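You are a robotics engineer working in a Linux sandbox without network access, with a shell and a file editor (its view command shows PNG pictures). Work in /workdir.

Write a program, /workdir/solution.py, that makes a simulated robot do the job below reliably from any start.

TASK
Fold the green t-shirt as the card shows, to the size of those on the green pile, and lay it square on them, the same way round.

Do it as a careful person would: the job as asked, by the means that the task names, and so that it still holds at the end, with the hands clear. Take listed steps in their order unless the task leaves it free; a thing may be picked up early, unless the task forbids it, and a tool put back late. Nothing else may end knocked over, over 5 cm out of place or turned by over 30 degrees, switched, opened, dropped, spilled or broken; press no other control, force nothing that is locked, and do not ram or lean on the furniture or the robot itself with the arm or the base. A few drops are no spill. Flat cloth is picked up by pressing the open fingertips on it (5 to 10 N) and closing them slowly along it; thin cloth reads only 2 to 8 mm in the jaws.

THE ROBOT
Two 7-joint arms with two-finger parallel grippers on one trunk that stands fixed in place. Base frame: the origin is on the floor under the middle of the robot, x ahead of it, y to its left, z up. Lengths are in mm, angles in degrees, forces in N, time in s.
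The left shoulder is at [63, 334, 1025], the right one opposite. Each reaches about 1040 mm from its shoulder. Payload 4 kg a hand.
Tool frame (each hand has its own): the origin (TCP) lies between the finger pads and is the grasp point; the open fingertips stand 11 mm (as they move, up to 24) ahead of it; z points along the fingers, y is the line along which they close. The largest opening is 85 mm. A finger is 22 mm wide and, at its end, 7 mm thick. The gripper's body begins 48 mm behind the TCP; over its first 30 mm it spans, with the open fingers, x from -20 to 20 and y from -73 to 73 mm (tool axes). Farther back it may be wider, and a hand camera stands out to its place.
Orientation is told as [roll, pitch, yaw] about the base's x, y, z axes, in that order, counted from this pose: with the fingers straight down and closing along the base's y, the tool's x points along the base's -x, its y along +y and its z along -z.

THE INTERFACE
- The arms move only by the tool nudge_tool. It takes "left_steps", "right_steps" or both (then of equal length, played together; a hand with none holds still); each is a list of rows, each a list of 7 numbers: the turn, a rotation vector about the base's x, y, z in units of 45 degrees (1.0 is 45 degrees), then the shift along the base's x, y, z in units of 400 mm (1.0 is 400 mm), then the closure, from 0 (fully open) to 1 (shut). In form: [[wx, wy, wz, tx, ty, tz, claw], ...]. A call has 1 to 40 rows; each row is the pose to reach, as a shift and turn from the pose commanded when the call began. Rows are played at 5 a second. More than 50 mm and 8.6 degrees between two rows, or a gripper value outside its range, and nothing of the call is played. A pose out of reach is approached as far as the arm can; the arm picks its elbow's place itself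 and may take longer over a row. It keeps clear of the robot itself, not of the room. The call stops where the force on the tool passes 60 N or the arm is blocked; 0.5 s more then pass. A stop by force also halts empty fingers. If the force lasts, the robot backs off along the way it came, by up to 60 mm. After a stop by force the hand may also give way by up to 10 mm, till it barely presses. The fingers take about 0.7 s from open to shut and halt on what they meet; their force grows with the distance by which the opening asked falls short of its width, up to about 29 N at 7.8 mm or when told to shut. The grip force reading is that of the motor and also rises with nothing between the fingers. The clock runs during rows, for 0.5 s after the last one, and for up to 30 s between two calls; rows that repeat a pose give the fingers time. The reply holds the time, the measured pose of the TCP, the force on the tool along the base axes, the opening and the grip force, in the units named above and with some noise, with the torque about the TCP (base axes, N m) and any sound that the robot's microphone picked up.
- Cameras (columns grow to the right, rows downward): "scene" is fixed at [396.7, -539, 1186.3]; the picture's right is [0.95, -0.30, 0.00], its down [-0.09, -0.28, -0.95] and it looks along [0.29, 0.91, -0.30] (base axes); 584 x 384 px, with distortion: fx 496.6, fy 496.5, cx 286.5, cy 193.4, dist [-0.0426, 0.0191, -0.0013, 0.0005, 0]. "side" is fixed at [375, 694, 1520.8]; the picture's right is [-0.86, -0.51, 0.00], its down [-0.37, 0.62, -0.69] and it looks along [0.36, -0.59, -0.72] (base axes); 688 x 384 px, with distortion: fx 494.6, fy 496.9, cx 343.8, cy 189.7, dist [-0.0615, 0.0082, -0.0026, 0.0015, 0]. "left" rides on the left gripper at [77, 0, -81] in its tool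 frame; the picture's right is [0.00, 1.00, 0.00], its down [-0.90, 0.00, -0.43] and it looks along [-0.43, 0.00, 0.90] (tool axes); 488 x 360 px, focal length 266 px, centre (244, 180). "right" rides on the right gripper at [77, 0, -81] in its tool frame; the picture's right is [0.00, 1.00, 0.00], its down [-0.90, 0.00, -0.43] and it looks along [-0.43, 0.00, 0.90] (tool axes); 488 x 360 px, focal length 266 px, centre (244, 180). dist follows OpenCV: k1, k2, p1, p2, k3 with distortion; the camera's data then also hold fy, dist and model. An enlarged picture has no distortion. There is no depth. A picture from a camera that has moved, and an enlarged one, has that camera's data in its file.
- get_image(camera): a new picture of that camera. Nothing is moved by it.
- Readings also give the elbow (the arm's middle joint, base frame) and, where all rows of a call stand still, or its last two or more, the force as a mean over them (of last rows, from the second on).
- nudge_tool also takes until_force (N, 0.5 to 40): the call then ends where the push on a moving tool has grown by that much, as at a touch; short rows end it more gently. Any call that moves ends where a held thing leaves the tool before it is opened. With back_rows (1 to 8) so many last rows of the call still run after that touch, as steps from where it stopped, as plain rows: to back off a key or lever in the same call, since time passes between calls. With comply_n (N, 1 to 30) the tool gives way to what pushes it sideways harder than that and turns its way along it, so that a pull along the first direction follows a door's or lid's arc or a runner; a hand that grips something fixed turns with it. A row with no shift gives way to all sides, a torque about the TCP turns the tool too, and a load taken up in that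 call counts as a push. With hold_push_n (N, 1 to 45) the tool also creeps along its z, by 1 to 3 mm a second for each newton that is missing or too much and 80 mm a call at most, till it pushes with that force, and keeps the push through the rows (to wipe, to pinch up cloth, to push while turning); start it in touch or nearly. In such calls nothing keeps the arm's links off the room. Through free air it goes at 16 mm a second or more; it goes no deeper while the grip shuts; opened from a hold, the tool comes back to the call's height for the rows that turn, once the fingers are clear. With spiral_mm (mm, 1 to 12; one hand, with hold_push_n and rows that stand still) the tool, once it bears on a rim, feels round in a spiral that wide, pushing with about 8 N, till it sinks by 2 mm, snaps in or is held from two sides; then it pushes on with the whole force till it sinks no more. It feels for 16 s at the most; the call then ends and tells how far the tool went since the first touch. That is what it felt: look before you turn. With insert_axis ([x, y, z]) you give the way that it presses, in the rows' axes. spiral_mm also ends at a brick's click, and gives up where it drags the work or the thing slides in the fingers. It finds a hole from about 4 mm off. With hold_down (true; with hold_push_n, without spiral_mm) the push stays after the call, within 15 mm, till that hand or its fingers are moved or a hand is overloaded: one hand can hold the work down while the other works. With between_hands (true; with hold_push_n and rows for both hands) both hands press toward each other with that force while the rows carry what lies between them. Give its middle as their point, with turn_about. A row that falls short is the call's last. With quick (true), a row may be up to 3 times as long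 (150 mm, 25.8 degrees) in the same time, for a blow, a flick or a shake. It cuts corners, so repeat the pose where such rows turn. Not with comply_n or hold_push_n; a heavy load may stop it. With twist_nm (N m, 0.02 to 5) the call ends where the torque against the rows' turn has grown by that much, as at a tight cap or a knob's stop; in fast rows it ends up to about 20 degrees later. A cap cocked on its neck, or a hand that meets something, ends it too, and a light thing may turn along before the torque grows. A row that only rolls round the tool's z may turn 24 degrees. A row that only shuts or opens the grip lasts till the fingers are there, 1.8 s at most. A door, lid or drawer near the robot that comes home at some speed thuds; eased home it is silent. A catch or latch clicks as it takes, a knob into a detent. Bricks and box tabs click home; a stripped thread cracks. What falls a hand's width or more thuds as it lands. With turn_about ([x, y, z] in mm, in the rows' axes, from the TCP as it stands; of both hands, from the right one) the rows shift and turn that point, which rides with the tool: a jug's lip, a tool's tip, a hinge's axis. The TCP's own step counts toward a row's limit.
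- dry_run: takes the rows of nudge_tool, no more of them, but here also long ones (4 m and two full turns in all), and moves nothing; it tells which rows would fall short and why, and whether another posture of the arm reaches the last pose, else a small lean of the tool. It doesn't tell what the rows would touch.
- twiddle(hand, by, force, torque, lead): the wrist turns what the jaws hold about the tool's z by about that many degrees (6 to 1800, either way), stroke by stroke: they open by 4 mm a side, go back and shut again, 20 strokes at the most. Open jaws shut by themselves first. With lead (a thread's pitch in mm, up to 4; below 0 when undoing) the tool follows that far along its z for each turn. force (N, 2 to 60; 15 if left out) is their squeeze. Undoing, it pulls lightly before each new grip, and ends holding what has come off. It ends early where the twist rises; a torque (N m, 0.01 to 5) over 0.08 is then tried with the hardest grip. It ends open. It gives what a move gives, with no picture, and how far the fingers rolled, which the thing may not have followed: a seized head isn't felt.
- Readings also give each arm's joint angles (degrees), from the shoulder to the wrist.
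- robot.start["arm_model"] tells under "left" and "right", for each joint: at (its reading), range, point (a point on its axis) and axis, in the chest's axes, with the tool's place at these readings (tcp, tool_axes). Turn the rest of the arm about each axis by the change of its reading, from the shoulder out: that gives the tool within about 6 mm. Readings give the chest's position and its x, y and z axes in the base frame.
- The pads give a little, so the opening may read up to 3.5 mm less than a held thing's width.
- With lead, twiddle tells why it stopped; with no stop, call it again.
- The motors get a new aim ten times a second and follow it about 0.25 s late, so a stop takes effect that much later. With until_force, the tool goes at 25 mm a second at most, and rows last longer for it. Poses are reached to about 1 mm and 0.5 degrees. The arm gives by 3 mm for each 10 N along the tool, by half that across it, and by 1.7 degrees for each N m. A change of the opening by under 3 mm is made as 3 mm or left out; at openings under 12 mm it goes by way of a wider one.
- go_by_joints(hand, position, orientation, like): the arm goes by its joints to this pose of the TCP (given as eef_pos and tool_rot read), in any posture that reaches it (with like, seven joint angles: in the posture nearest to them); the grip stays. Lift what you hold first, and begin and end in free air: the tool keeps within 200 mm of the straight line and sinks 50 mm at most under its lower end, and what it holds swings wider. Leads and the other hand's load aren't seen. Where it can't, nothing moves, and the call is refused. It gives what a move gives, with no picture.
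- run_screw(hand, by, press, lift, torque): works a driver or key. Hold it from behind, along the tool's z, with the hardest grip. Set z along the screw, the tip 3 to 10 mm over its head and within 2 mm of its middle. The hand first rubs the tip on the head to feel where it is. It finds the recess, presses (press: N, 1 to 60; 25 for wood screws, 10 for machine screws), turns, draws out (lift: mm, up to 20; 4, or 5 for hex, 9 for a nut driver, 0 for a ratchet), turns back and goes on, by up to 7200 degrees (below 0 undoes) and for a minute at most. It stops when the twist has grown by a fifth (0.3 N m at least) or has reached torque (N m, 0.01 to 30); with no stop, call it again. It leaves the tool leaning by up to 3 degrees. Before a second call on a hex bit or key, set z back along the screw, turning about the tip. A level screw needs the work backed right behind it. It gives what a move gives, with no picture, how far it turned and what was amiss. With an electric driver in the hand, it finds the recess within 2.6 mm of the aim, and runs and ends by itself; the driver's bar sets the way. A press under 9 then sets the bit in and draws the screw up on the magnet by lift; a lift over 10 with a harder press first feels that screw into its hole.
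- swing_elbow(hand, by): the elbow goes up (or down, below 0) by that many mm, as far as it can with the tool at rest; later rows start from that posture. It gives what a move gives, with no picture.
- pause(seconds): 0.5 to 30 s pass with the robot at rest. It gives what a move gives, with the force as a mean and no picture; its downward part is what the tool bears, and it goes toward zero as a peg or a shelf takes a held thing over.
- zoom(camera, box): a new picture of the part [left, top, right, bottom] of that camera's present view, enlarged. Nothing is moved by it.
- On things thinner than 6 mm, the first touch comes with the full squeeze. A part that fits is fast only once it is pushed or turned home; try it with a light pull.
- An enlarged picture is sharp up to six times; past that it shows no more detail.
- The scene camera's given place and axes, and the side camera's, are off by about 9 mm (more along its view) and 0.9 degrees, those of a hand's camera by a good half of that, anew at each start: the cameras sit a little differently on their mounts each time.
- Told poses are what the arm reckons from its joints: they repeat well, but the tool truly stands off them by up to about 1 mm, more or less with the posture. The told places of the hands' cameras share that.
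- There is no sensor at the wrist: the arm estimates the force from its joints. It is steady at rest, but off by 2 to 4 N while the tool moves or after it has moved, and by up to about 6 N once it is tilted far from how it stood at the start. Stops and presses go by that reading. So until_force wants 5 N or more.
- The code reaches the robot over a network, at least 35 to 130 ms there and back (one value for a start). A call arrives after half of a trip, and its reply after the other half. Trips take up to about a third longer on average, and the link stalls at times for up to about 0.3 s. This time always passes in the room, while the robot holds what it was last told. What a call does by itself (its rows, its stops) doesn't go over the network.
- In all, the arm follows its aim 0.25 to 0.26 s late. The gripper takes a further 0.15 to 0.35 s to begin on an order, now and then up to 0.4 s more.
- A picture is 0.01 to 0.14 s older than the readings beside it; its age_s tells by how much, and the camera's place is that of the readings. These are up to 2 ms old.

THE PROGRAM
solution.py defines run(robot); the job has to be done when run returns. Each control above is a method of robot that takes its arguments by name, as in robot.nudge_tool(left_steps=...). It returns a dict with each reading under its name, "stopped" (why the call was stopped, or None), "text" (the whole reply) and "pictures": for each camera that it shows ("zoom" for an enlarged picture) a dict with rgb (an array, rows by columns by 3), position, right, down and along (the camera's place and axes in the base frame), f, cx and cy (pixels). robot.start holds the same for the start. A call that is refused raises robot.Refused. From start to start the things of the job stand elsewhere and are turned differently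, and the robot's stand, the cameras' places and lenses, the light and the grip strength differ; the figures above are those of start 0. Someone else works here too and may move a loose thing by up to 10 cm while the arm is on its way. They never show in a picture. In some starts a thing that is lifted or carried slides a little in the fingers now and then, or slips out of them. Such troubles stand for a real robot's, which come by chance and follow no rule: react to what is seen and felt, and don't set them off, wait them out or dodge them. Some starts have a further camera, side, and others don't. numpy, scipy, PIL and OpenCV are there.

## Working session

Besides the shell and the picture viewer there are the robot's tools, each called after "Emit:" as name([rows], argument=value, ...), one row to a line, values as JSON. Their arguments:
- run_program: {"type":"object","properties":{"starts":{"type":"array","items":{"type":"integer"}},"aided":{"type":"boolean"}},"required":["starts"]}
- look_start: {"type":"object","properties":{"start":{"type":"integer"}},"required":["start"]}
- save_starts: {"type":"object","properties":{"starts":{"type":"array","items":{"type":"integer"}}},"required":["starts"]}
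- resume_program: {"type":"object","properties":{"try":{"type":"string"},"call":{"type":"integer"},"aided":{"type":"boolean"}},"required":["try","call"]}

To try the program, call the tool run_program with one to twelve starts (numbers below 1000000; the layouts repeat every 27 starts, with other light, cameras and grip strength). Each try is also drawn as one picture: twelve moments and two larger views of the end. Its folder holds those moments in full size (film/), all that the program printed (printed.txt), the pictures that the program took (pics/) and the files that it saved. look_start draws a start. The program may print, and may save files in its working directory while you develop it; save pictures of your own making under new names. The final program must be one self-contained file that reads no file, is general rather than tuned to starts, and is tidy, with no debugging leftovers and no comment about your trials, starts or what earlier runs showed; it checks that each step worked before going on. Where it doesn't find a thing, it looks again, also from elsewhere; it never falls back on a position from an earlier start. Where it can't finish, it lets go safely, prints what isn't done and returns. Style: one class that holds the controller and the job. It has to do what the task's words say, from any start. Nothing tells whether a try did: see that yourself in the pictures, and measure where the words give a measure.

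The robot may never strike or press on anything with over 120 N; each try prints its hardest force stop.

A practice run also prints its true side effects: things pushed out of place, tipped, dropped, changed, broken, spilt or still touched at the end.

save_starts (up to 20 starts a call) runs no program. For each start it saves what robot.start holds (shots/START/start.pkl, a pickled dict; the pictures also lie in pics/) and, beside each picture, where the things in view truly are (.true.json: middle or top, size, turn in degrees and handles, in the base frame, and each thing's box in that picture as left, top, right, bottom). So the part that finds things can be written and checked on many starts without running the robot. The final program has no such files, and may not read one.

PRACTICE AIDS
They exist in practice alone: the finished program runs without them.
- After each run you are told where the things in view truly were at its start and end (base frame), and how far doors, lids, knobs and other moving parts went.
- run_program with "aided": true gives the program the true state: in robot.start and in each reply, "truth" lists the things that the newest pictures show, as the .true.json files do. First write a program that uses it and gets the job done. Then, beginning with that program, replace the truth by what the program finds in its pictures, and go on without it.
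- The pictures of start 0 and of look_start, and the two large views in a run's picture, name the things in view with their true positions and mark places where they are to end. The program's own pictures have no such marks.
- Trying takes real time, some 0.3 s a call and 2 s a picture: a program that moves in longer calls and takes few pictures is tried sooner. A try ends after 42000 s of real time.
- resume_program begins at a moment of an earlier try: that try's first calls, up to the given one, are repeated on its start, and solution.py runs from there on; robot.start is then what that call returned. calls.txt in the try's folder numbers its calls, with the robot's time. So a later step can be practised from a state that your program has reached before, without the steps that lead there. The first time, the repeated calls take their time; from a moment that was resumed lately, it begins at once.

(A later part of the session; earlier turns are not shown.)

```bash
cd /workdir; ls; ls runs; cat solution.py
```

```text
dev
pics
runs
shots
solution.py
start0
002_start1
004_start0
005_start0
005_start12
006_start0
006_start1
006_start10
006_start11
006_start2
006_start3
006_start4
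006_start5
006_start6
006_start7
006_start8
006_start9
007_start3
008_start11
import sys,traceback; sys.path.insert(0,'/workdir/dev')
from lib2 import *
STARTS=[5,6,10,13,14,16,20,22,23,24,25,26]
def run(robot):
    s=E2(robot)
    try: job(s,STARTS.index(int(os.getcwd().split('start')[-1])))
    except Exception: s.log(traceback.format_exc())
def nrm(v): v=np.array(v[:2],float); return v/np.linalg.norm(v)
def job(s,k):
    to=[0,3,5][k%3]; w=[30,22][k//3%2]; s.log('variant',k,'to',to,'w',w)
    def hang_lay(sign,to,name):
        y0,y1=(150,690) if sign>0 else (680,150); hd=lambda y:radial('left',(620,y))
        s.move(left=[s.at('left',d=[0,0,60]),A('left',(620,y0),570,hd(y0),to,40)])
        s.look('left'); t=s.shirt(); s.log('hang',t['own_corners'],t['top_z'])
        if t['top_z']<1200: return False
        way=[A('left',(630,y0+(y1-y0)*u**.8),20+510*(1-u),hd(y0+(y1-y0)*u),to,40*(1-u)) for u in(.0,.25,.5,.75,1)]
        s.move(left=way); s.let_go(['left'],34,name); return True
    def tip(h,c,m,depth=10):
        d=nrm(m-c); p=c[:2]+depth*d; return p,steer(h,[p],ang(d))
    if k<6:
        s.pinch({'left':((738,95),-45)},40,to+2,'g1',thick=12)
        if not hang_lay(1,to+2,'g1'): return
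    else:
        s.pinch({'left':((650,180),0)},40,to+2,'g1',thick=30,push=3)
        if not hang_lay(1,to+2,'g1'): return
        C,N,M,t=s.survey('g1'); i=np.argmin(C[:,1])
        s.pinch({'left':tip('left',C[i],M)},w,to,'g2',thick=6)
        if not hang_lay(-1 if i<2 else 1,to,'g2'): return
    C,N,M,t=s.survey('g2'); a=2+np.argmax(C[2:,1]); b=3-a
    s.log('diagonal',a,b)
    if C[b,1]>C[:,1].min()+40 or C[a,1]-C[b,1]<400: s.log('not diagonal'); return
    s.pinch({'left':tip('left',C[a],M,14),'right':tip('right',C[b],M)},max(w,28),to,'g3',thick=8)
    D=490
    def both(pl,hl,pr,hr,ll=0): return A('left',pl,hl,radial('left',pl),to,ll),A('right',pr,hr,radial('right',pr)+10,to,ll)
    way=[(s.at('left',d=[0,0,60]),s.at('right',d=[0,0,60])),both((520,140+D),350,(520,140),350,15),both((470,140+D),270,(470,140),270,15),both((600,140+D),100,(600,140),100),both((815,140+D),8,(815,140),8)]
    s.move(left=[x[0] for x in way],right=[x[1] for x in way]); s.let_go(HANDS,30,'g3')
    C,N,M,t=s.survey('g3')
    if t['lies_open']<.55: s.log('bad diagonal'); return
    c=5-a; gs=C[c,:2]; along=nrm(N-C[c]); inward=nrm(M-C[c])
    def side_lay(ps,ph,name):
        s.pinch({'left':ps,'right':ph},w,to,name,thick=5)
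        D=np.linalg.norm(ps[0]-ph[0]); D=max(D,330 if k%2==0 else 355); du=(85 if k%2==0 else 45); dv=np.sqrt(D*D-du*du); s.log('D',D)
        yh=215; ys=yh+dv
        way=[(s.at('left',d=[0,0,60]),s.at('right',d=[0,0,60])),both((500,ys),330+du,(500,yh),330,15),both((455,ys),220+du,(455,yh),220,15),both((560+du*.7,ys),90+du*.7,(560,yh),90),both((730+du,ys),40,(730,yh),30),both((808+du,ys),6,(808,yh),6)]
        s.move(left=[x[0] for x in way[:2]],right=[x[1] for x in way[:2]]); s.shot(name+'_hang','scene'); s.shot(name+'_hang','left')
        s.move(left=[x[0] for x in way[2:]],right=[x[1] for x in way[2:]]); s.let_go(HANDS,30,name)
    ps=gs+12*inward if k%2==0 else gs+55*along+12*inward
    while ps[0]<506: ps=ps+3*inward
    side_lay((ps,steer('left',[ps],ang(inward))),tip('right',C[b],M),'g4')
    C,N,M,t=s.survey('g4')
    if t['lies_open']<.75: s.log('not flat'); return
    hf,hn=(C[0],C[1]) if C[0,0]>C[1,0] else (C[1],C[0]); sf=C[2] if C[2,0]>C[3,0] else C[3]
    v=nrm((hf+hn)/2-N); u=np.array([-v[1],v[0]]); o=N[:2]
    uv=lambda p:np.array([(p[:2]-o)@u,(p[:2]-o)@v]); s.log('frame',o,ang(v),[uv(c).round() for c in C])
    def fold(gs,line,shift,name,end):
        # gs: hand -> point; line: (point, normal pointing to the flap)
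        o,n=line; rows={}; goals={}
        for h,p in gs.items():
            d=(p-o)@n; goals[h]=(p,steer(h,[p+shift[h]*n*.5,p-2*d*n],ang(n)+(90 if k%4>=2 and name=='near' else 0),45))
        s.pinch(goals,w,to,name,thick=4)
        for h,p in gs.items():
            d=(p-o)@n; hd=goals[h][1]; l0=goals[h][2]; q=p-d*n+shift[h]*n; r=[]
            if any(shift.values()):
                for t_ in np.linspace(0,1,5)[1:]: r.append(A(h,p+(q+.72*d*n-p)*t_,4+.66*d*t_,hd,to,l0))
                ts=np.linspace(.27,1,10)[1:]
            else: ts=np.linspace(0,1,12)[1:]
            for t_ in ts: r.append(A(h,q+d*np.cos(np.pi*t_)*n,.75*d*np.sin(np.pi*t_)+4+(end-4)*t_,hd,to,l0*(1 if name=='far' else 1-t_)))
            rows[h]=r+[r[-1]]
        s.move(**rows); s.let_go(list(gs),w+4,name)
    F=90
    fold({'left':sf[:2]-16*u+10*v,'right':hf[:2]-9*u-14*v},(o+F*u,u),{'left':75,'right':25},'far',12)
    C,N,M,t=s.survey('far')
    i=0 if np.linalg.norm(C[0]-hn)<np.linalg.norm(C[1]-hn) else 1; hn=C[i]; hf=C[1-i]; sn=C[2+i]
    a0=ang(hn-N)+np.degrees(np.arctan2(160,425)); v=unit(a0); u=np.array([-v[1],v[0]]); o=N[:2]; s.log('frame',o,a0,[uv(c).round() for c in C])
    ps=o-232*u+105*v
    while ps[0]<508: ps=ps+3*u
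    fold({'left':ps,'right':hn[:2]+9*u-14*v},(o-F*u,-u),{'left':0,'right':0},'near',14)
    C,N,M,t=s.survey('near')
    hm=(C[0,:2]+C[1,:2])/2; v=nrm(hm-N[:2]); u=np.array([-v[1],v[0]]); p=hm-14*v; e=N[:2]-10*v; d=np.linalg.norm(e-p)/2
    wide=k%2==1; hd=heading('left',p,ang(v)+(0 if wide else 90))
    s.pinch({'left':(p-(0 if wide else 6)*v,hd)},80 if wide else 36,to+2,'hem',thick=7)
    s.move(left=[A('left',p+(e-p)*(1-np.cos(np.pi*t_))/2,.8*d*np.sin(np.pi*t_)+5+15*t_,hd,to+2) for t_ in np.linspace(0,1,17)[1:9]]); s.shot('hem_mid','scene'); s.shot('hem_mid','side')
    s.move(left=[A('left',p+(e-p)*(1-np.cos(np.pi*t_))/2,.8*d*np.sin(np.pi*t_)+5+15*t_,hd,to+2) for t_ in np.linspace(0,1,17)[9:]]); s.let_go(['left'],80 if wide else 36,'hem')
    s.survey('hem')
```

```bash
cd /workdir; cat dev/lib.py; cat dev/lib2.py; cat dev/fake.py; cat /tmp/t.py; cat dev/ortho.py; cat dev/sheet.py
```

```text
import numpy as np, cv2, time, pickle, os
from scipy.spatial.transform import Rotation as Rot
R0=np.diag([-1.,1,-1])
HANDS=('left','right')
def orient(yaw,tx=0,ty=0):
    return Rot.from_rotvec(np.radians([ty,-tx,0])).as_matrix()@Rot.from_euler('z',yaw,degrees=True).as_matrix()@R0
def unorient(R,near):
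    z=R[:,2]; h=np.hypot(z[0],z[1]); t=np.degrees(np.arctan2(h,-z[2]))
    tx,ty=(z[:2]/h*t) if h>1e-9 else (0,0)
    M=Rot.from_rotvec(np.radians([ty,-tx,0])).as_matrix().T@R@R0
    yaw=np.degrees(np.arctan2(M[1,0],M[0,0]))
    return np.array([yaw+360*round((near-yaw)/360),tx,ty])
def claw(mm): return float(np.clip(1-mm/85.,0,1))
class Base:
    def __init__(s,robot,yaws=(0,0),grips=None):
        s.robot=robot; s.r=robot.start; s.pose={}; s.n=0; s.t0=time.time()
        for i,h in enumerate(HANDS):
            s.pose[h]=np.array([0,0,0,yaws[i],0,0,claw(s.r[h+'_opening']) if grips is None else grips[i]],float); s.sync(h)
    def sync(s,h):
        R=Rot.from_euler('xyz',s.r[h+'_tool_rot'],degrees=True).as_matrix()@R0
        s.pose[h][:3]=s.r[h+'_eef_pos']; s.pose[h][3:6]=unorient(R,s.pose[h][3])
    def at(s,h,p=None,yaw=None,lean=None,grip=None,d=None,base=None):
        q=(s.pose[h] if base is None else base).copy()
        if p is not None: q[:len(p)]=p
        if d is not None: q[:3]+=d
        if yaw is not None: q[3]=yaw
        if lean is not None: q[4:6]=lean
        if grip is not None: q[6]=grip
        return q
    def move(s,left=None,right=None,speed=240,least=1,hold=0,turn=8.2,**kw):
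        ways={h:np.atleast_2d(w) for h,w in zip(HANDS,(left,right)) if w is not None}
        legs=len(next(iter(ways.values()))); rows={h:[] for h in ways}; last={h:s.pose[h] for h in ways}
        for k in range(legs):
            n=least
            for h in ways:
                a,b=last[h],ways[h][k]; ts=np.linspace(0,1,9)
                Rs=[orient(*(a+(b-a)*t)[3:6]) for t in ts]
                ang=8*max(np.degrees(Rot.from_matrix(p@q.T).magnitude()) for p,q in zip(Rs,Rs[1:]))
                n=max(n,int(np.ceil(np.linalg.norm(b[:3]-a[:3])/(speed/5))),int(np.ceil(ang/turn)))
            for h in ways:
                a,b=last[h],ways[h][k]; rows[h]+=[a+(b-a)*(i+1)/n for i in range(n)]; last[h]=b
        for h in ways: rows[h]+=[rows[h][-1]]*hold
        return s.play(rows,**kw)
    def play(s,rows,**kw):
        n=len(next(iter(rows.values()))); i=0
        while i<n:
            steps={h:[] for h in rows}; j=i
            while j<n and j-i<40:
                new={}
                for h in rows:
                    a,b=s.pose[h],rows[h][j]
                    w=Rot.from_matrix(orient(*b[3:6])@orient(*a[3:6]).T).as_rotvec(degrees=True)
                    new[h]=[*(w/45),*((b[:3]-a[:3])/400),np.clip(b[6],0,1)]
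                if j>i and max(np.linalg.norm(v[:3]) for v in new.values())>172/45: break
                for h in rows: steps[h].append([float(v) for v in new[h]])
                j+=1
            s.r=s.robot.nudge_tool(**{h+'_steps':v for h,v in steps.items()},**kw); s.n+=1
            bad=bool(s.r['stopped']) or 'out of reach' in s.r['text']
            for h in rows:
                s.pose[h]=rows[h][j-1].copy()
                if bad or 'hold_push_n' in kw: s.sync(h)
            s.report(rows)
            if bad: return False
            i=j
        return True
    def report(s,hs=HANDS):
        r=s.r; known=('time','left_','right_','chest','left joints','right joints')
        extra=[l for l in r['text'].split('\n') if not l.startswith(known) and not l.startswith('truth')]
        print(f"#{s.robot._n} t={r['time']:.1f} real={time.time()-s.t0:.0f}",*[f"{h[0]}:{r[h+'_eef_pos']} F{r[h+'_ft_force']} o{r[h+'_opening']} g{r[h+'_gripper_force']} q{np.round(r[h+'_joint angles']).astype(int).tolist()}" for h in hs],r['stopped'] or '',*extra,flush=True)
    def look(s,cam,box=None):
        r=s.robot.get_image(camera=cam) if box is None else s.robot.zoom(camera=cam,box=[int(b) for b in box])
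        s.truth=r.get('truth')
        return r['pictures'][cam if box is None else 'zoom']
    def shirt(s):
        t=s.truth if isinstance(s.truth,list) else (s.truth or {}).get('things',[])
        for x in t:
            if x['name']=='green t-shirt': return x
    def snap(s,*cams):
        for c in cams:
            s.look(c); t=s.shirt()
            if t: last=t
        try: print('   pic',s.robot._n,{k:last.get(k) for k in('centre','own_corners','neck','lies_open','top_z')},flush=True)
        except Exception: pass

TABLE=738.
SH={'left':np.array([63,334,1025.]),'right':np.array([63,-334,1025.])}
def unit(a): a=np.radians(a); return np.array([np.cos(a),np.sin(a)])
def ang(v): return float(np.degrees(np.arctan2(v[1],v[0])))
def wrap(a): return (a+180)%360-180
def tipof(w): return 24-(57-np.sqrt(57**2-(w/2-6)**2))
def wrist(h,p,head,lean):
    return np.linalg.norm(np.array(p[:3])-310*orient(head-180,*(lean*unit(head)))[:,2]-SH[h])
def need(h,p,head,least=0,reach=705):
    for l in range(int(least),91):
        if wrist(h,p,head,l)<=reach: return l
    return 99
def P(p,head,lean,w): return np.array([*p,head-180,*(lean*unit(head)),claw(w)],float)
def radial(h,p): return ang(np.array(p[:2])-SH[h][:2])
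def heading(h,p,n):
    r=radial(h,p); return r+(n-r+90)%180-90
class Exp(Base):
    def pinch(s,goals,w=40,push=7,rows=5,high=70):
        # goals: hand -> (xy, heading)
        up={};dn={}
        for h,(xy,hd) in goals.items():
            l=need(h,[*xy,TABLE+24+high],hd); n=unit(hd)
            print('  pinch',h,np.round(xy),round(hd),l)
            t=tipof(w); c=np.array([*(np.array(xy)-n*(t*np.sin(np.radians(l))-(11*np.cos(np.radians(l)) if l>4 else 0))),TABLE+t*np.cos(np.radians(l))+11*np.sin(np.radians(l))])
            up[h]=P(c+[0,0,high],hd,l,w); dn[h]=P(c+[0,0,12],hd,l,w)
        s.move(**{h:[s.at(h,[*up[h][:2],max(up[h][2]+60,min(s.pose[h][2],950))],base=up[h]),up[h],dn[h]] for h in goals})
        for h in goals: s.move(**{h:s.at(h,d=[0,0,-18])},until_force=6,least=4)
        s.snap(*goals)
        s.move(**{h:s.at(h,grip=1) for h in goals},least=rows,hold=1,hold_push_n=push)
        s.snap(*goals)
    def release(s,hs,w=30):
        s.move(**{h:s.at(h,grip=claw(w)) for h in hs})
        s.move(**{h:s.at(h,d=[0,0,100]) for h in hs})
    def survey(s):
        s.move(left=P([610,440,1220],0,28,85),right=P([480,-80,1150],45,35,85))
        s.snap('left','right')
        s.look('left',[0,60,244,240]);s.look('left',[200,60,444,240])
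from lib import *
import lib
T=740.5
def W(xy,h,head,lean,w,wt=None):
    a=np.radians(lean); t=tipof(w if wt is None else wt); n=unit(head)
    c=np.array(xy[:2],float)-n*(t*np.sin(a)-11*np.cos(a)*np.clip(lean/45,-1,1))
    return P([*c,T+h+t*np.cos(a)+11*abs(np.sin(a))],head,lean,w)
def lean_for(h,xy,ht,head,least=0,reach=708):
    for l in range(int(least),86):
        if wrist(h,W(xy,ht,head,l,0),head,l)<=reach: return l
    return 85
def A(h,xy,ht,head,w,least=0): return W(xy,ht,head,lean_for(h,xy,ht,head,least),w)
def steer(h,pts,n,most=40):
    r=radial(h,pts[0]); hd=heading(h,pts[0],n)
    for k in range(11):
        c=hd+(r-hd)*k/10
        if max(lean_for(h,p,20,c) for p in pts)<=max(most,3+max(lean_for(h,p,20,r) for p in pts)): break
    return c
class E2(Base):
    def __init__(s,robot):
        s.f=open('log.txt','w')
        for h,p,like in(('left',[503,400,1150],[0,20,0,83,0,68,0]),('right',[430,-200,1050],[20,15,0,90,0,70,0])):
            r=robot.go_by_joints(hand=h,position=p,orientation=[0,0,180],like=like)
        s.robot=robot; s.r=r; s.pose={}; s.n=0; s.t0=time.time(); s.head={}
        for h in HANDS: s.pose[h]=np.array([0,0,0,-180,0,0,0.]); s.sync(h)
    def log(s,*a): print(*a,file=s.f,flush=True)
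    def report(s,hs=HANDS):
        r=s.r; known=('time','left_','right_','chest','left joints','right joints','truth','stopped')
        extra=[l[:130] for l in r['text'].split('\n') if not l.startswith(known)]
        s.log(f"#{s.robot._n} t={r['time']:.1f} real={time.time()-s.t0:.0f}",*[f"{h[0]}:{np.round(r[h+'_eef_pos'],1).tolist()} Fz{r[h+'_ft_force'][2]} o{r[h+'_opening']} g{r[h+'_gripper_force']}" for h in hs],(r['stopped'] or '')[:90],*extra)
    def shot(s,name,cam,box=None):
        p=s.look(cam,box); os.makedirs('my',exist_ok=True); s.k=getattr(s,'k',0)+1
        p=dict(p); p['truth']=s.shirt(); pickle.dump(p,open(f'my/{s.k:03d}_{name}.pkl','wb')); return p
    def survey(s,name):
        up={h:s.at(h,[*s.pose[h][:2],max(s.pose[h][2],900)]) for h in HANDS}
        s.move(left=[up['left'],P([503,400,1230],0,35,85)],right=[up['right'],P([430,-200,1050],20,20,85)],hold=1)
        s.shot(name+'_all','left'); t=s.shirt()
        for i,b in enumerate(([70,50,270,230],[210,50,410,230])): s.shot(f'{name}_z{i}','left',b)
        s.log('SURVEY',name,{k:t[k] for k in('own_corners','neck','lies_open','top_z')})
        return np.array(t['own_corners']),np.array(t['neck']),np.array(t['centre']),t
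    def pinch(s,goals,w,to,name,thick=3,least=0,push=6):
        s.head={h:g[1] for h,g in goals.items()}; way={}
        for h,(xy,hd) in goals.items():
            l=max(lean_for(h,xy,70,hd,least),lean_for(h,xy,0,hd,least)); s.log('  pinch',h,np.round(xy),round(hd),l,w,to)
            way[h]=[W(xy,70,hd,l,w),W(xy,30,hd,l,w)]; goals[h]=(xy,hd,l)
        s.move(**way,hold=1)
        for h in goals: s.shot(name+'_above',h)
        s.move(**{h:W(xy,thick+1,hd,l,w) for h,(xy,hd,l) in goals.items()},least=2)
        ws=[w,w]+list(np.linspace(w,to,4)[1:])+[to]*3
        rows={h:[s.at(h,grip=claw(o),d=[*(unit(s.head[h])*.6*(i%2*2-1)),0]) for i,o in enumerate(ws)] for h in goals}
        s.play(rows,hold_push_n=push)
        for i in range(2):
            if all(s.r[h+'_opening']<to+5 or s.r[h+'_gripper_force']>14 for h in goals): break
            s.move(**{h:s.at(h,d=[0,0,2]) for h in goals},least=3)
        for h in goals: s.shot(name+'_shut',h)
    def let_go(s,hs,w=26,name='',press=0):
        for h in hs: s.shot(name+'_end',h)
        rows={h:[s.at(h,grip=claw(w),d=[0,0,z]) for z in (.6,1.2,1.8,2.4,8,30,70,110)] for h in hs}
        s.play(rows)
# offline stand-in: checks row limits, reach and code paths (no cloth)
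import numpy as np,pickle,sys,os
from scipy.spatial.transform import Rotation as Rot
R0=np.diag([-1.,1,-1]); SH={'left':np.array([63,334,1025.]),'right':np.array([63,-334,1025.])}
class Fake:
    class Refused(Exception): pass
    def __init__(s,truths=None):
        s.start=pickle.load(open('/workdir/shots/0/start.pkl','rb')); s._n=0; s.t=0; s.truths=truths; s.i=0
        s.p={h:np.array(s.start[h+'_eef_pos']) for h in SH}; s.R={h:R0.copy() for h in SH}; s.o={h:85 for h in SH}
    def reply(s):
        s._n+=1; r=dict(stopped=None,text='',time=s.t,pictures={})
        for h in SH:
            r.update({h+'_eef_pos':s.p[h].tolist(),h+'_tool_rot':Rot.from_matrix(s.R[h]@R0).as_euler('xyz',degrees=True).tolist(),h+'_ft_force':[0,0,0],h+'_opening':max(s.o[h],2.5),h+'_gripper_force':20,h+'_joint angles':[0]*7})
        return r
    def go_by_joints(s,hand,position,orientation,like=None):
        s.p[hand]=np.array(position,float); s.R[hand]=Rot.from_euler('xyz',orientation,degrees=True).as_matrix()@R0; return s.reply()
    def nudge_tool(s,left_steps=None,right_steps=None,**kw):
        for h,rows in(('left',left_steps),('right',right_steps)):
            if rows is None: continue
            assert len(rows)<=40; p0,Q0=s.p[h].copy(),s.R[h].copy()
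            for r in rows:
                p=p0+400*np.array(r[3:6]); R=Rot.from_rotvec(np.array(r[:3])*45,degrees=True).as_matrix()@Q0
                assert np.linalg.norm(p-s.p[h])<=50 and np.degrees(Rot.from_matrix(R@s.R[h].T).magnitude())<=8.6,(h,r)
                d=np.linalg.norm(p-310*R[:,2]-SH[h])
                if d>728 or d<270: print('reach',s._n,h,p.round(),round(d))
                s.p[h],s.R[h],s.o[h]=p,R,85*(1-r[6])
            n=len(rows)
        s.t+=n*.2+.6; return s.reply()
    def get_image(s,camera):
        r=s.reply(); r['pictures']={camera:s.start['pictures'][camera],'zoom':s.start['pictures'][camera]}; r['truth']=s.truths(s) if s.truths else []; return r
    def zoom(s,camera,box): return s.get_image(camera)
import sys; sys.path[:0]=['/workdir','/workdir/dev']
import solution,fake,lib2
def mk(C,N,lo=.9): return [dict(name='green t-shirt',own_corners=[[*c,742] for c in C],neck=[*N,742],centre=[*(sum(map(lambda c:__import__('numpy').array(c),C))/4),745],lies_open=lo,top_z=1300)]
S={'g1':mk([(630,300),(650,350),(600,500),(700,550)],(630,600)),'g2':mk([(620,170),(700,400),(600,400),(630,690)],(590,500)),'g3':mk([(820,130),(640,300),(490,280),(815,640)],(580,500)),'g4':mk([(820,205),(500,205),(915,550),(430,550)],(660,635)),'far':mk([(700,205),(520,215),(640,540),(480,560)],(730,635)),'near':mk([(700,205),(660,215),(640,540),(780,560)],(730,635))}
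cur=['g1']; old=lib2.E2.survey
def sv(s,n): cur[0]=n if n in S else cur[0]; return old(s,n)
lib2.E2.survey=sv
for k in (0,3,7,10):
    f=fake.Fake(lambda s:S[cur[0]]); s=lib2.E2(f); solution.job(s,k); print(k,f.t)
import numpy as np, cv2, json, pickle
def loadpic(p):
    c=json.load(open(p+'.json')); c['rgb']=cv2.imread(p+'.png')[:,:,::-1]
    for k in ('position','right','down','along'): c[k]=np.array(c[k],float)
    return c
def project(c,P):
    d=np.asarray(P,float)-c['position']; z=d@c['along']; x=d@c['right']/z; y=d@c['down']/z
    if 'dist' in c:
        k1,k2,p1,p2,k3=c['dist']; r=x*x+y*y; s=1+k1*r+k2*r*r+k3*r**3
        x,y=x*s+2*p1*x*y+p2*(r+2*x*x), y*s+p1*(r+2*y*y)+2*p2*x*y
    return np.stack([c['cx']+c['f']*x,c['cy']+c.get('fy',c['f'])*y],-1),z
def ortho(c,z=738,x0=400,x1=1300,y0=-550,y1=950,s=1.0):
    xs=np.arange(x1,x0,-s); ys=np.arange(y1,y0,-s)
    X,Y=np.meshgrid(xs,ys,indexing='ij'); uv,d=project(c,np.stack([X,Y,np.full_like(X,z)],-1))
    uv[d<10]=-10
    im=cv2.remap(np.ascontiguousarray(c['rgb'][:,:,::-1]),uv[...,0].astype('f4')-.5,uv[...,1].astype('f4')-.5,cv2.INTER_CUBIC)
    for x in range(int(np.ceil(x0/100))*100,int(x1),100):
        r=int((x1-x)/s); cv2.line(im,(0,r),(im.shape[1],r),(255,255,255),1); cv2.putText(im,str(x),(0,r-2),0,.45,(0,0,255),1)
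    for y in range(int(np.ceil(y0/100))*100,int(y1),100):
        r=int((y1-y)/s); cv2.line(im,(r,0),(r,im.shape[0]),(255,255,255),1); cv2.putText(im,str(y),(r+2,12),0,.45,(0,0,255),1)
    return im
import sys,glob,cv2,numpy as np,os
def sheet(files,out,cols=4,h=360,w=500,labels=None):
    ims=[]
    for k,f in enumerate(files):
        im=cv2.imread(f) if isinstance(f,str) else f
        s=min(h/im.shape[0],w/im.shape[1]); im=cv2.resize(im,None,fx=s,fy=s,interpolation=cv2.INTER_AREA if s<1 else cv2.INTER_CUBIC)
        o=np.zeros((h,w,3),np.uint8); o[:im.shape[0],:im.shape[1]]=im[:h,:w]
        lab=labels[k] if labels else (f.split('/')[-3].split('start')[-1]+' '+os.path.basename(f)[:-4] if isinstance(f,str) else '')
        cv2.putText(o,lab,(4,16),0,.55,(0,255,255),2); ims.append(o)
    while len(ims)%cols: ims.append(ims[0]*0)
    cv2.imwrite(out,np.vstack([np.hstack(ims[i:i+cols]) for i in range(0,len(ims),cols)]),[1,88])
if __name__=='__main__':
    cols=int(sys.argv[1]); fs=[f for a in sys.argv[2:] for f in sorted(glob.glob(a))]
    w=min(2000//cols,700); sheet(fs,'/workdir/dev/s.jpg',cols,int(w*.74),w)
```

View /workdir/start0/pics/000_side.png

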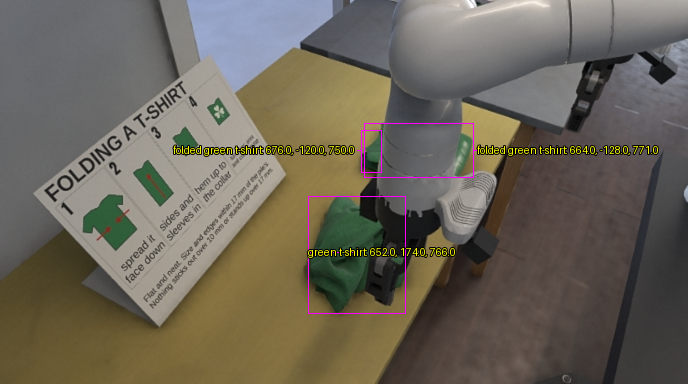

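```bash
cd /workdir; ls runs/006_start0 runs/006_start0/pics runs/006_start0/film; ls dev; ls runs/008_start11; cat runs/006_start0/printed.txt | tail -30 | cut -c1-400
```

```text
runs/006_start0:
calls.txt
film
film.png
pics
printed.txt
solution.py

runs/006_start0/film:
00_0s.png
01_6s.png
02_21s.png
03_28s.png
04_36s.png
05_46s.png
06_58s.png
07_63s.png
08_69s.png
09_74s.png
10_85s.png
11_89s.png

runs/006_start0/pics:
000_left.json
000_left.png
000_right.json
000_right.png
000_scene.json
000_scene.png
000_side.json
000_side.png
006_left.json
006_left.png
009_left.json
009_left.png
013_right.json
013_right.png
014_left.json
014_left.png
020_left.json
020_left.png
021_right.json
021_right.png
022_zoom.json
022_zoom.png
023_zoom.json
023_zoom.png
027_left.json
027_left.png
030_left.json
030_left.png
034_right.json
034_right.png
035_left.json
035_left.png
041_left.json
041_left.png
042_right.json
042_right.png
043_zoom.json
043_zoom.png
044_zoom.json
044_zoom.png
050_left.json
050_left.png
051_right.json
051_right.png
053_left.json
053_left.png
054_right.json
054_right.png
057_left.json
057_left.png
058_right.json
058_right.png
059_scene.json
059_scene.png
060_side.json
060_side.png
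066_left.json
066_left.png
067_right.json
067_right.png
068_zoom.json
068_zoom.png
069_zoom.json
069_zoom.png
__pycache__
fake.py
kin.py
lib.py
lib2.py
m0.jpg
m12.jpg
m16.jpg
m20.jpg
m24.jpg
m4.jpg
m8.jpg
mont.py
o.jpg
ortho.py
par.txt
s.jpg
sheet.py
z.jpg
calls.txt
film
film.png
printed.txt
solution.py
#21 t=36.4 real=1315 l:[628.9, 176.8, 769.2] F[0.6, 0.4, -0.5] o30.3 g0.2 q[11, 55, -7, 73, 8, 53, 74] 
#22 t=37.5 real=1351 l:[629.3, 176.9, 767.8] F[0.3, 0.4, 1.7] o30.3 g0.4 q[11, 55, -7, 73, 8, 53, 74] stopped in row 3 (left hand): the force on the tool changed by as much as was asked; the commanded pose now lies on the row's line, as far along as the tool got stopped in row 3 (left hand): the force on the tool changed by as much as was asked; the commanded pose now lies on the row's line, as fa
   pic 23 {'centre': [643.0, 332.0, 757.0], 'own_corners': [[630.0, 155.0, 746.0], [679.0, 176.0, 742.0], [611.0, 308.0, 745.0], [743.0, 303.0, 741.0]], 'neck': [619.0, 374.0, 745.0], 'lies_open': 0.3, 'top_z': 799.0}
#24 t=45.6 real=1631 l:[630.4, 176.2, 767.5] F[-0.7, 0.1, 7.0] o8.1 g5.7 q[12, 55, -7, 74, 8, 52, 73] 
   pic 25 {'centre': [643.0, 332.0, 757.0], 'own_corners': [[628.0, 155.0, 759.0], [669.0, 174.0, 742.0], [611.0, 308.0, 744.0], [743.0, 303.0, 741.0]], 'neck': [619.0, 374.0, 745.0], 'lies_open': 0.29, 'top_z': 798.0}
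#26 t=49.3 real=1754 l:[618.3, 170.7, 1355.1] F[-0.1, 0.1, -1.0] o4.8 g28.7 q[18, 11, 3, 54, -2, 71, 0] 
#27 t=52.4 real=1876 r:[444.1, -94.3, 1080.1] F[4.4, -3.4, 1.5] o85.2 g0.2 q[-16, 11, -16, 145, -119, 61, 159]  right hand out of reach, approached as far as the arm can: row 6 (row 6: joint 4 at its end (1 is at the shoulder); short by 6.0 mm and 3.0 degrees)
   pic 29 {'centre': [617.0, 170.0, 1073.0], 'own_corners': [[640.0, 164.0, 1365.0], [660.0, 237.0, 1091.0], [645.0, 126.0, 855.0], [629.0, 216.0, 1002.0]], 'neck': [588.0, 210.0, 922.0], 'lies_open': 0.1, 'top_z': 1365.0}
hang 2 505.0
#30 t=57.0 real=2056 l:[628.5, 656.5, 769.4] F[0.3, 0.3, 1.6] o4.8 g29.1 q[-24, 63, 16, 54, -17, 65, 14] r:[430.0, -99.4, 1050.5] F[3.1, -0.3, 1.0] o85.2 g0.1 q[-9, -2, -20, 142, -116, 33, 137] 
#31 t=58.3 real=2110 l:[628.4, 656.2, 768.6] F[0.0, 0.3, -0.5] o29.7 g0.0 q[-24, 63, 16, 55, -17, 64, 14] 
#32 t=59.5 real=2152 l:[628.2, 656.3, 868.4] F[-0.5, 0.2, -1.7] o29.7 g0.1 q[-24, 56, 17, 49, -15, 76, 12] 
#33 t=63.1 real=2167 l:[608.5, 442.0, 1215.6] F[-0.8, 0.5, 0.3] o85.2 g0.0 q[-9, 15, 11, 64, -13, 74, 19] r:[480.9, -79.3, 1150.1] F[1.1, -2.6, -0.8] o85.2 g0.2 q[-19, 3, -43, 96, -14, 50, 27] 
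   pic 35 {'centre': [604.0, 415.0, 750.0], 'own_corners': [[639.0, 682.0, 751.0], [626.0, 472.0, 741.0], [651.0, 187.0, 749.0], [605.0, 427.0, 741.0]], 'neck': [556.0, 277.0, 749.0], 'lies_open': 0.47, 'top_z': 773.0}
  pinch left [637. 664.] 83 0
  pinch right [647. 205.] 43 19
#38 t=67.6 real=2204 l:[634.7, 665.5, 768.5] F[0.5, 0.4, 0.3] o30.0 g0.0 q[-21, 65, 26, 52, -26, 67, -39] r:[649.5, 206.0, 775.3] F[0.1, -0.2, -1.2] o29.7 g0.0 q[36, 73, -25, 37, 27, 55, -9] 
#39 t=68.8 real=2249 l:[635.7, 665.7, 768.0] F[-0.1, 0.8, 0.8] o30.0 g0.1 q[-21, 65, 26, 51, -26, 68, -40] stopped in row 3 (left hand): the force on the tool changed by as much as was asked; the commanded pose now lies on the row's line, as far along as the tool got stopped in row 3 (left hand): the force on the tool changed by as much as was asked; the commanded pose now lies on the row's line, 
#40 t=70.3 real=2306 r:[650.5, 206.7, 768.2] F[1.6, -1.1, 0.9] o29.7 g0.3 q[36, 73, -24, 36, 27, 54, -9] stopped in row 4 (right hand): the force on the tool changed by as much as was asked; the commanded pose now lies on the row's line, as far along as the tool got stopped in row 4 (right hand): the force on the tool changed by as much as was asked; the commanded pose now lies on the row's line, 
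   pic 42 {'centre': [604.0, 415.0, 750.0], 'own_corners': [[640.0, 681.0, 742.0], [626.0, 472.0, 741.0], [653.0, 184.0, 744.0], [605.0, 427.0, 741.0]], 'neck': [556.0, 277.0, 749.0], 'lies_open': 0.47, 'top_z': 773.0}
#43 t=73.7 real=2470 l:[636.6, 667.1, 767.6] F[-1.9, 0.9, 6.5] o2.4 g28.3 q[-21, 66, 26, 51, -26, 68, -40] r:[651.9, 209.7, 768.5] F[-0.3, -1.4, 8.0] o2.4 g28.8 q[36, 74, -24, 36, 27, 54, -9] 
   pic 45 {'centre': [608.0, 414.0, 750.0], 'own_corners': [[641.0, 684.0, 742.0], [627.0, 472.0, 742.0], [648.0, 198.0, 742.0], [605.0, 427.0, 741.0]], 'neck': [558.0, 277.0, 745.0], 'lies_open': 0.46, 'top_z': 774.0}
D 457.65582045899953
#46 t=78.0 real=2608 l:[518.8, 596.3, 1123.5] F[-0.4, 0.0, -1.3] o2.1 g28.9 q[-40, 22, 1, 68, -18, 80, 62] r:[519.2, 128.7, 1122.5] F[1.0, 0.4, -2.4] o2.4 g28.7 q[28, 38, -36, 47, 19, 81, 6] 
   pic 50 {'centre': [516.0, 359.0, 973.0], 'own_corners': [[541.0, 587.0, 1096.0], [559.0, 412.0, 901.0], [523.0, 121.0, 1087.0], [502.0, 464.0, 784.0]], 'neck': [495.0, 235.0, 878.0], 'lies_open': 0.2, 'top_z': 1114.0}
#51 t=82.4 real=2719 l:[788.5, 596.6, 769.3] F[-0.4, -0.2, 0.5] o2.1 g28.9 q[-21, 66, 7, 50, -20, 45, 35] r:[789.7, 127.9, 768.4] F[2.2, -1.9, 2.9] o2.1 g28.5 q[23, 75, -25, 41, 26, 33, 0] 
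#52 t=84.5 real=2762 l:[788.9, 596.2, 769.1] F[-0.3, 0.9, -1.0] o30.0 g0.1 q[-21, 66, 7, 50, -20, 45, 35] r:[789.2, 128.3, 768.1] F[2.1, -1.6, 4.0] o30.0 g0.0 q[23, 75, -25, 41, 26, 33, 0] 
#53 t=85.9 real=2785 l:[789.1, 596.1, 870.0] F[-0.1, 0.5, -0.5] o30.0 g0.0 q[-21, 60, 8, 44, -19, 57, 31] r:[789.5, 128.9, 867.2] F[1.4, -1.0, 0.9] o30.0 g0.1 q[23, 68, -26, 38, 24, 43, 2] 
#54 t=88.7 real=2794 l:[608.4, 438.0, 1214.5] F[-1.2, 0.5, -0.4] o85.2 g0.1 q[-8, 15, 11, 65, -11, 74, 18] r:[478.4, -81.9, 1141.7] F[1.7, -1.6, -2.4] o85.2 g0.1 q[-33, 5, -60, 96, -9, 48, 23] 
   pic 56 {'centre': [681.0, 358.0, 746.0], 'own_corners': [[810.0, 586.0, 742.0], [622.0, 412.0, 742.0], [800.0, 110.0, 746.0], [477.0, 473.0, 742.0]], 'neck': [574.0, 235.0, 742.0], 'lies_open': 0.72, 'top_z': 767.0}
```

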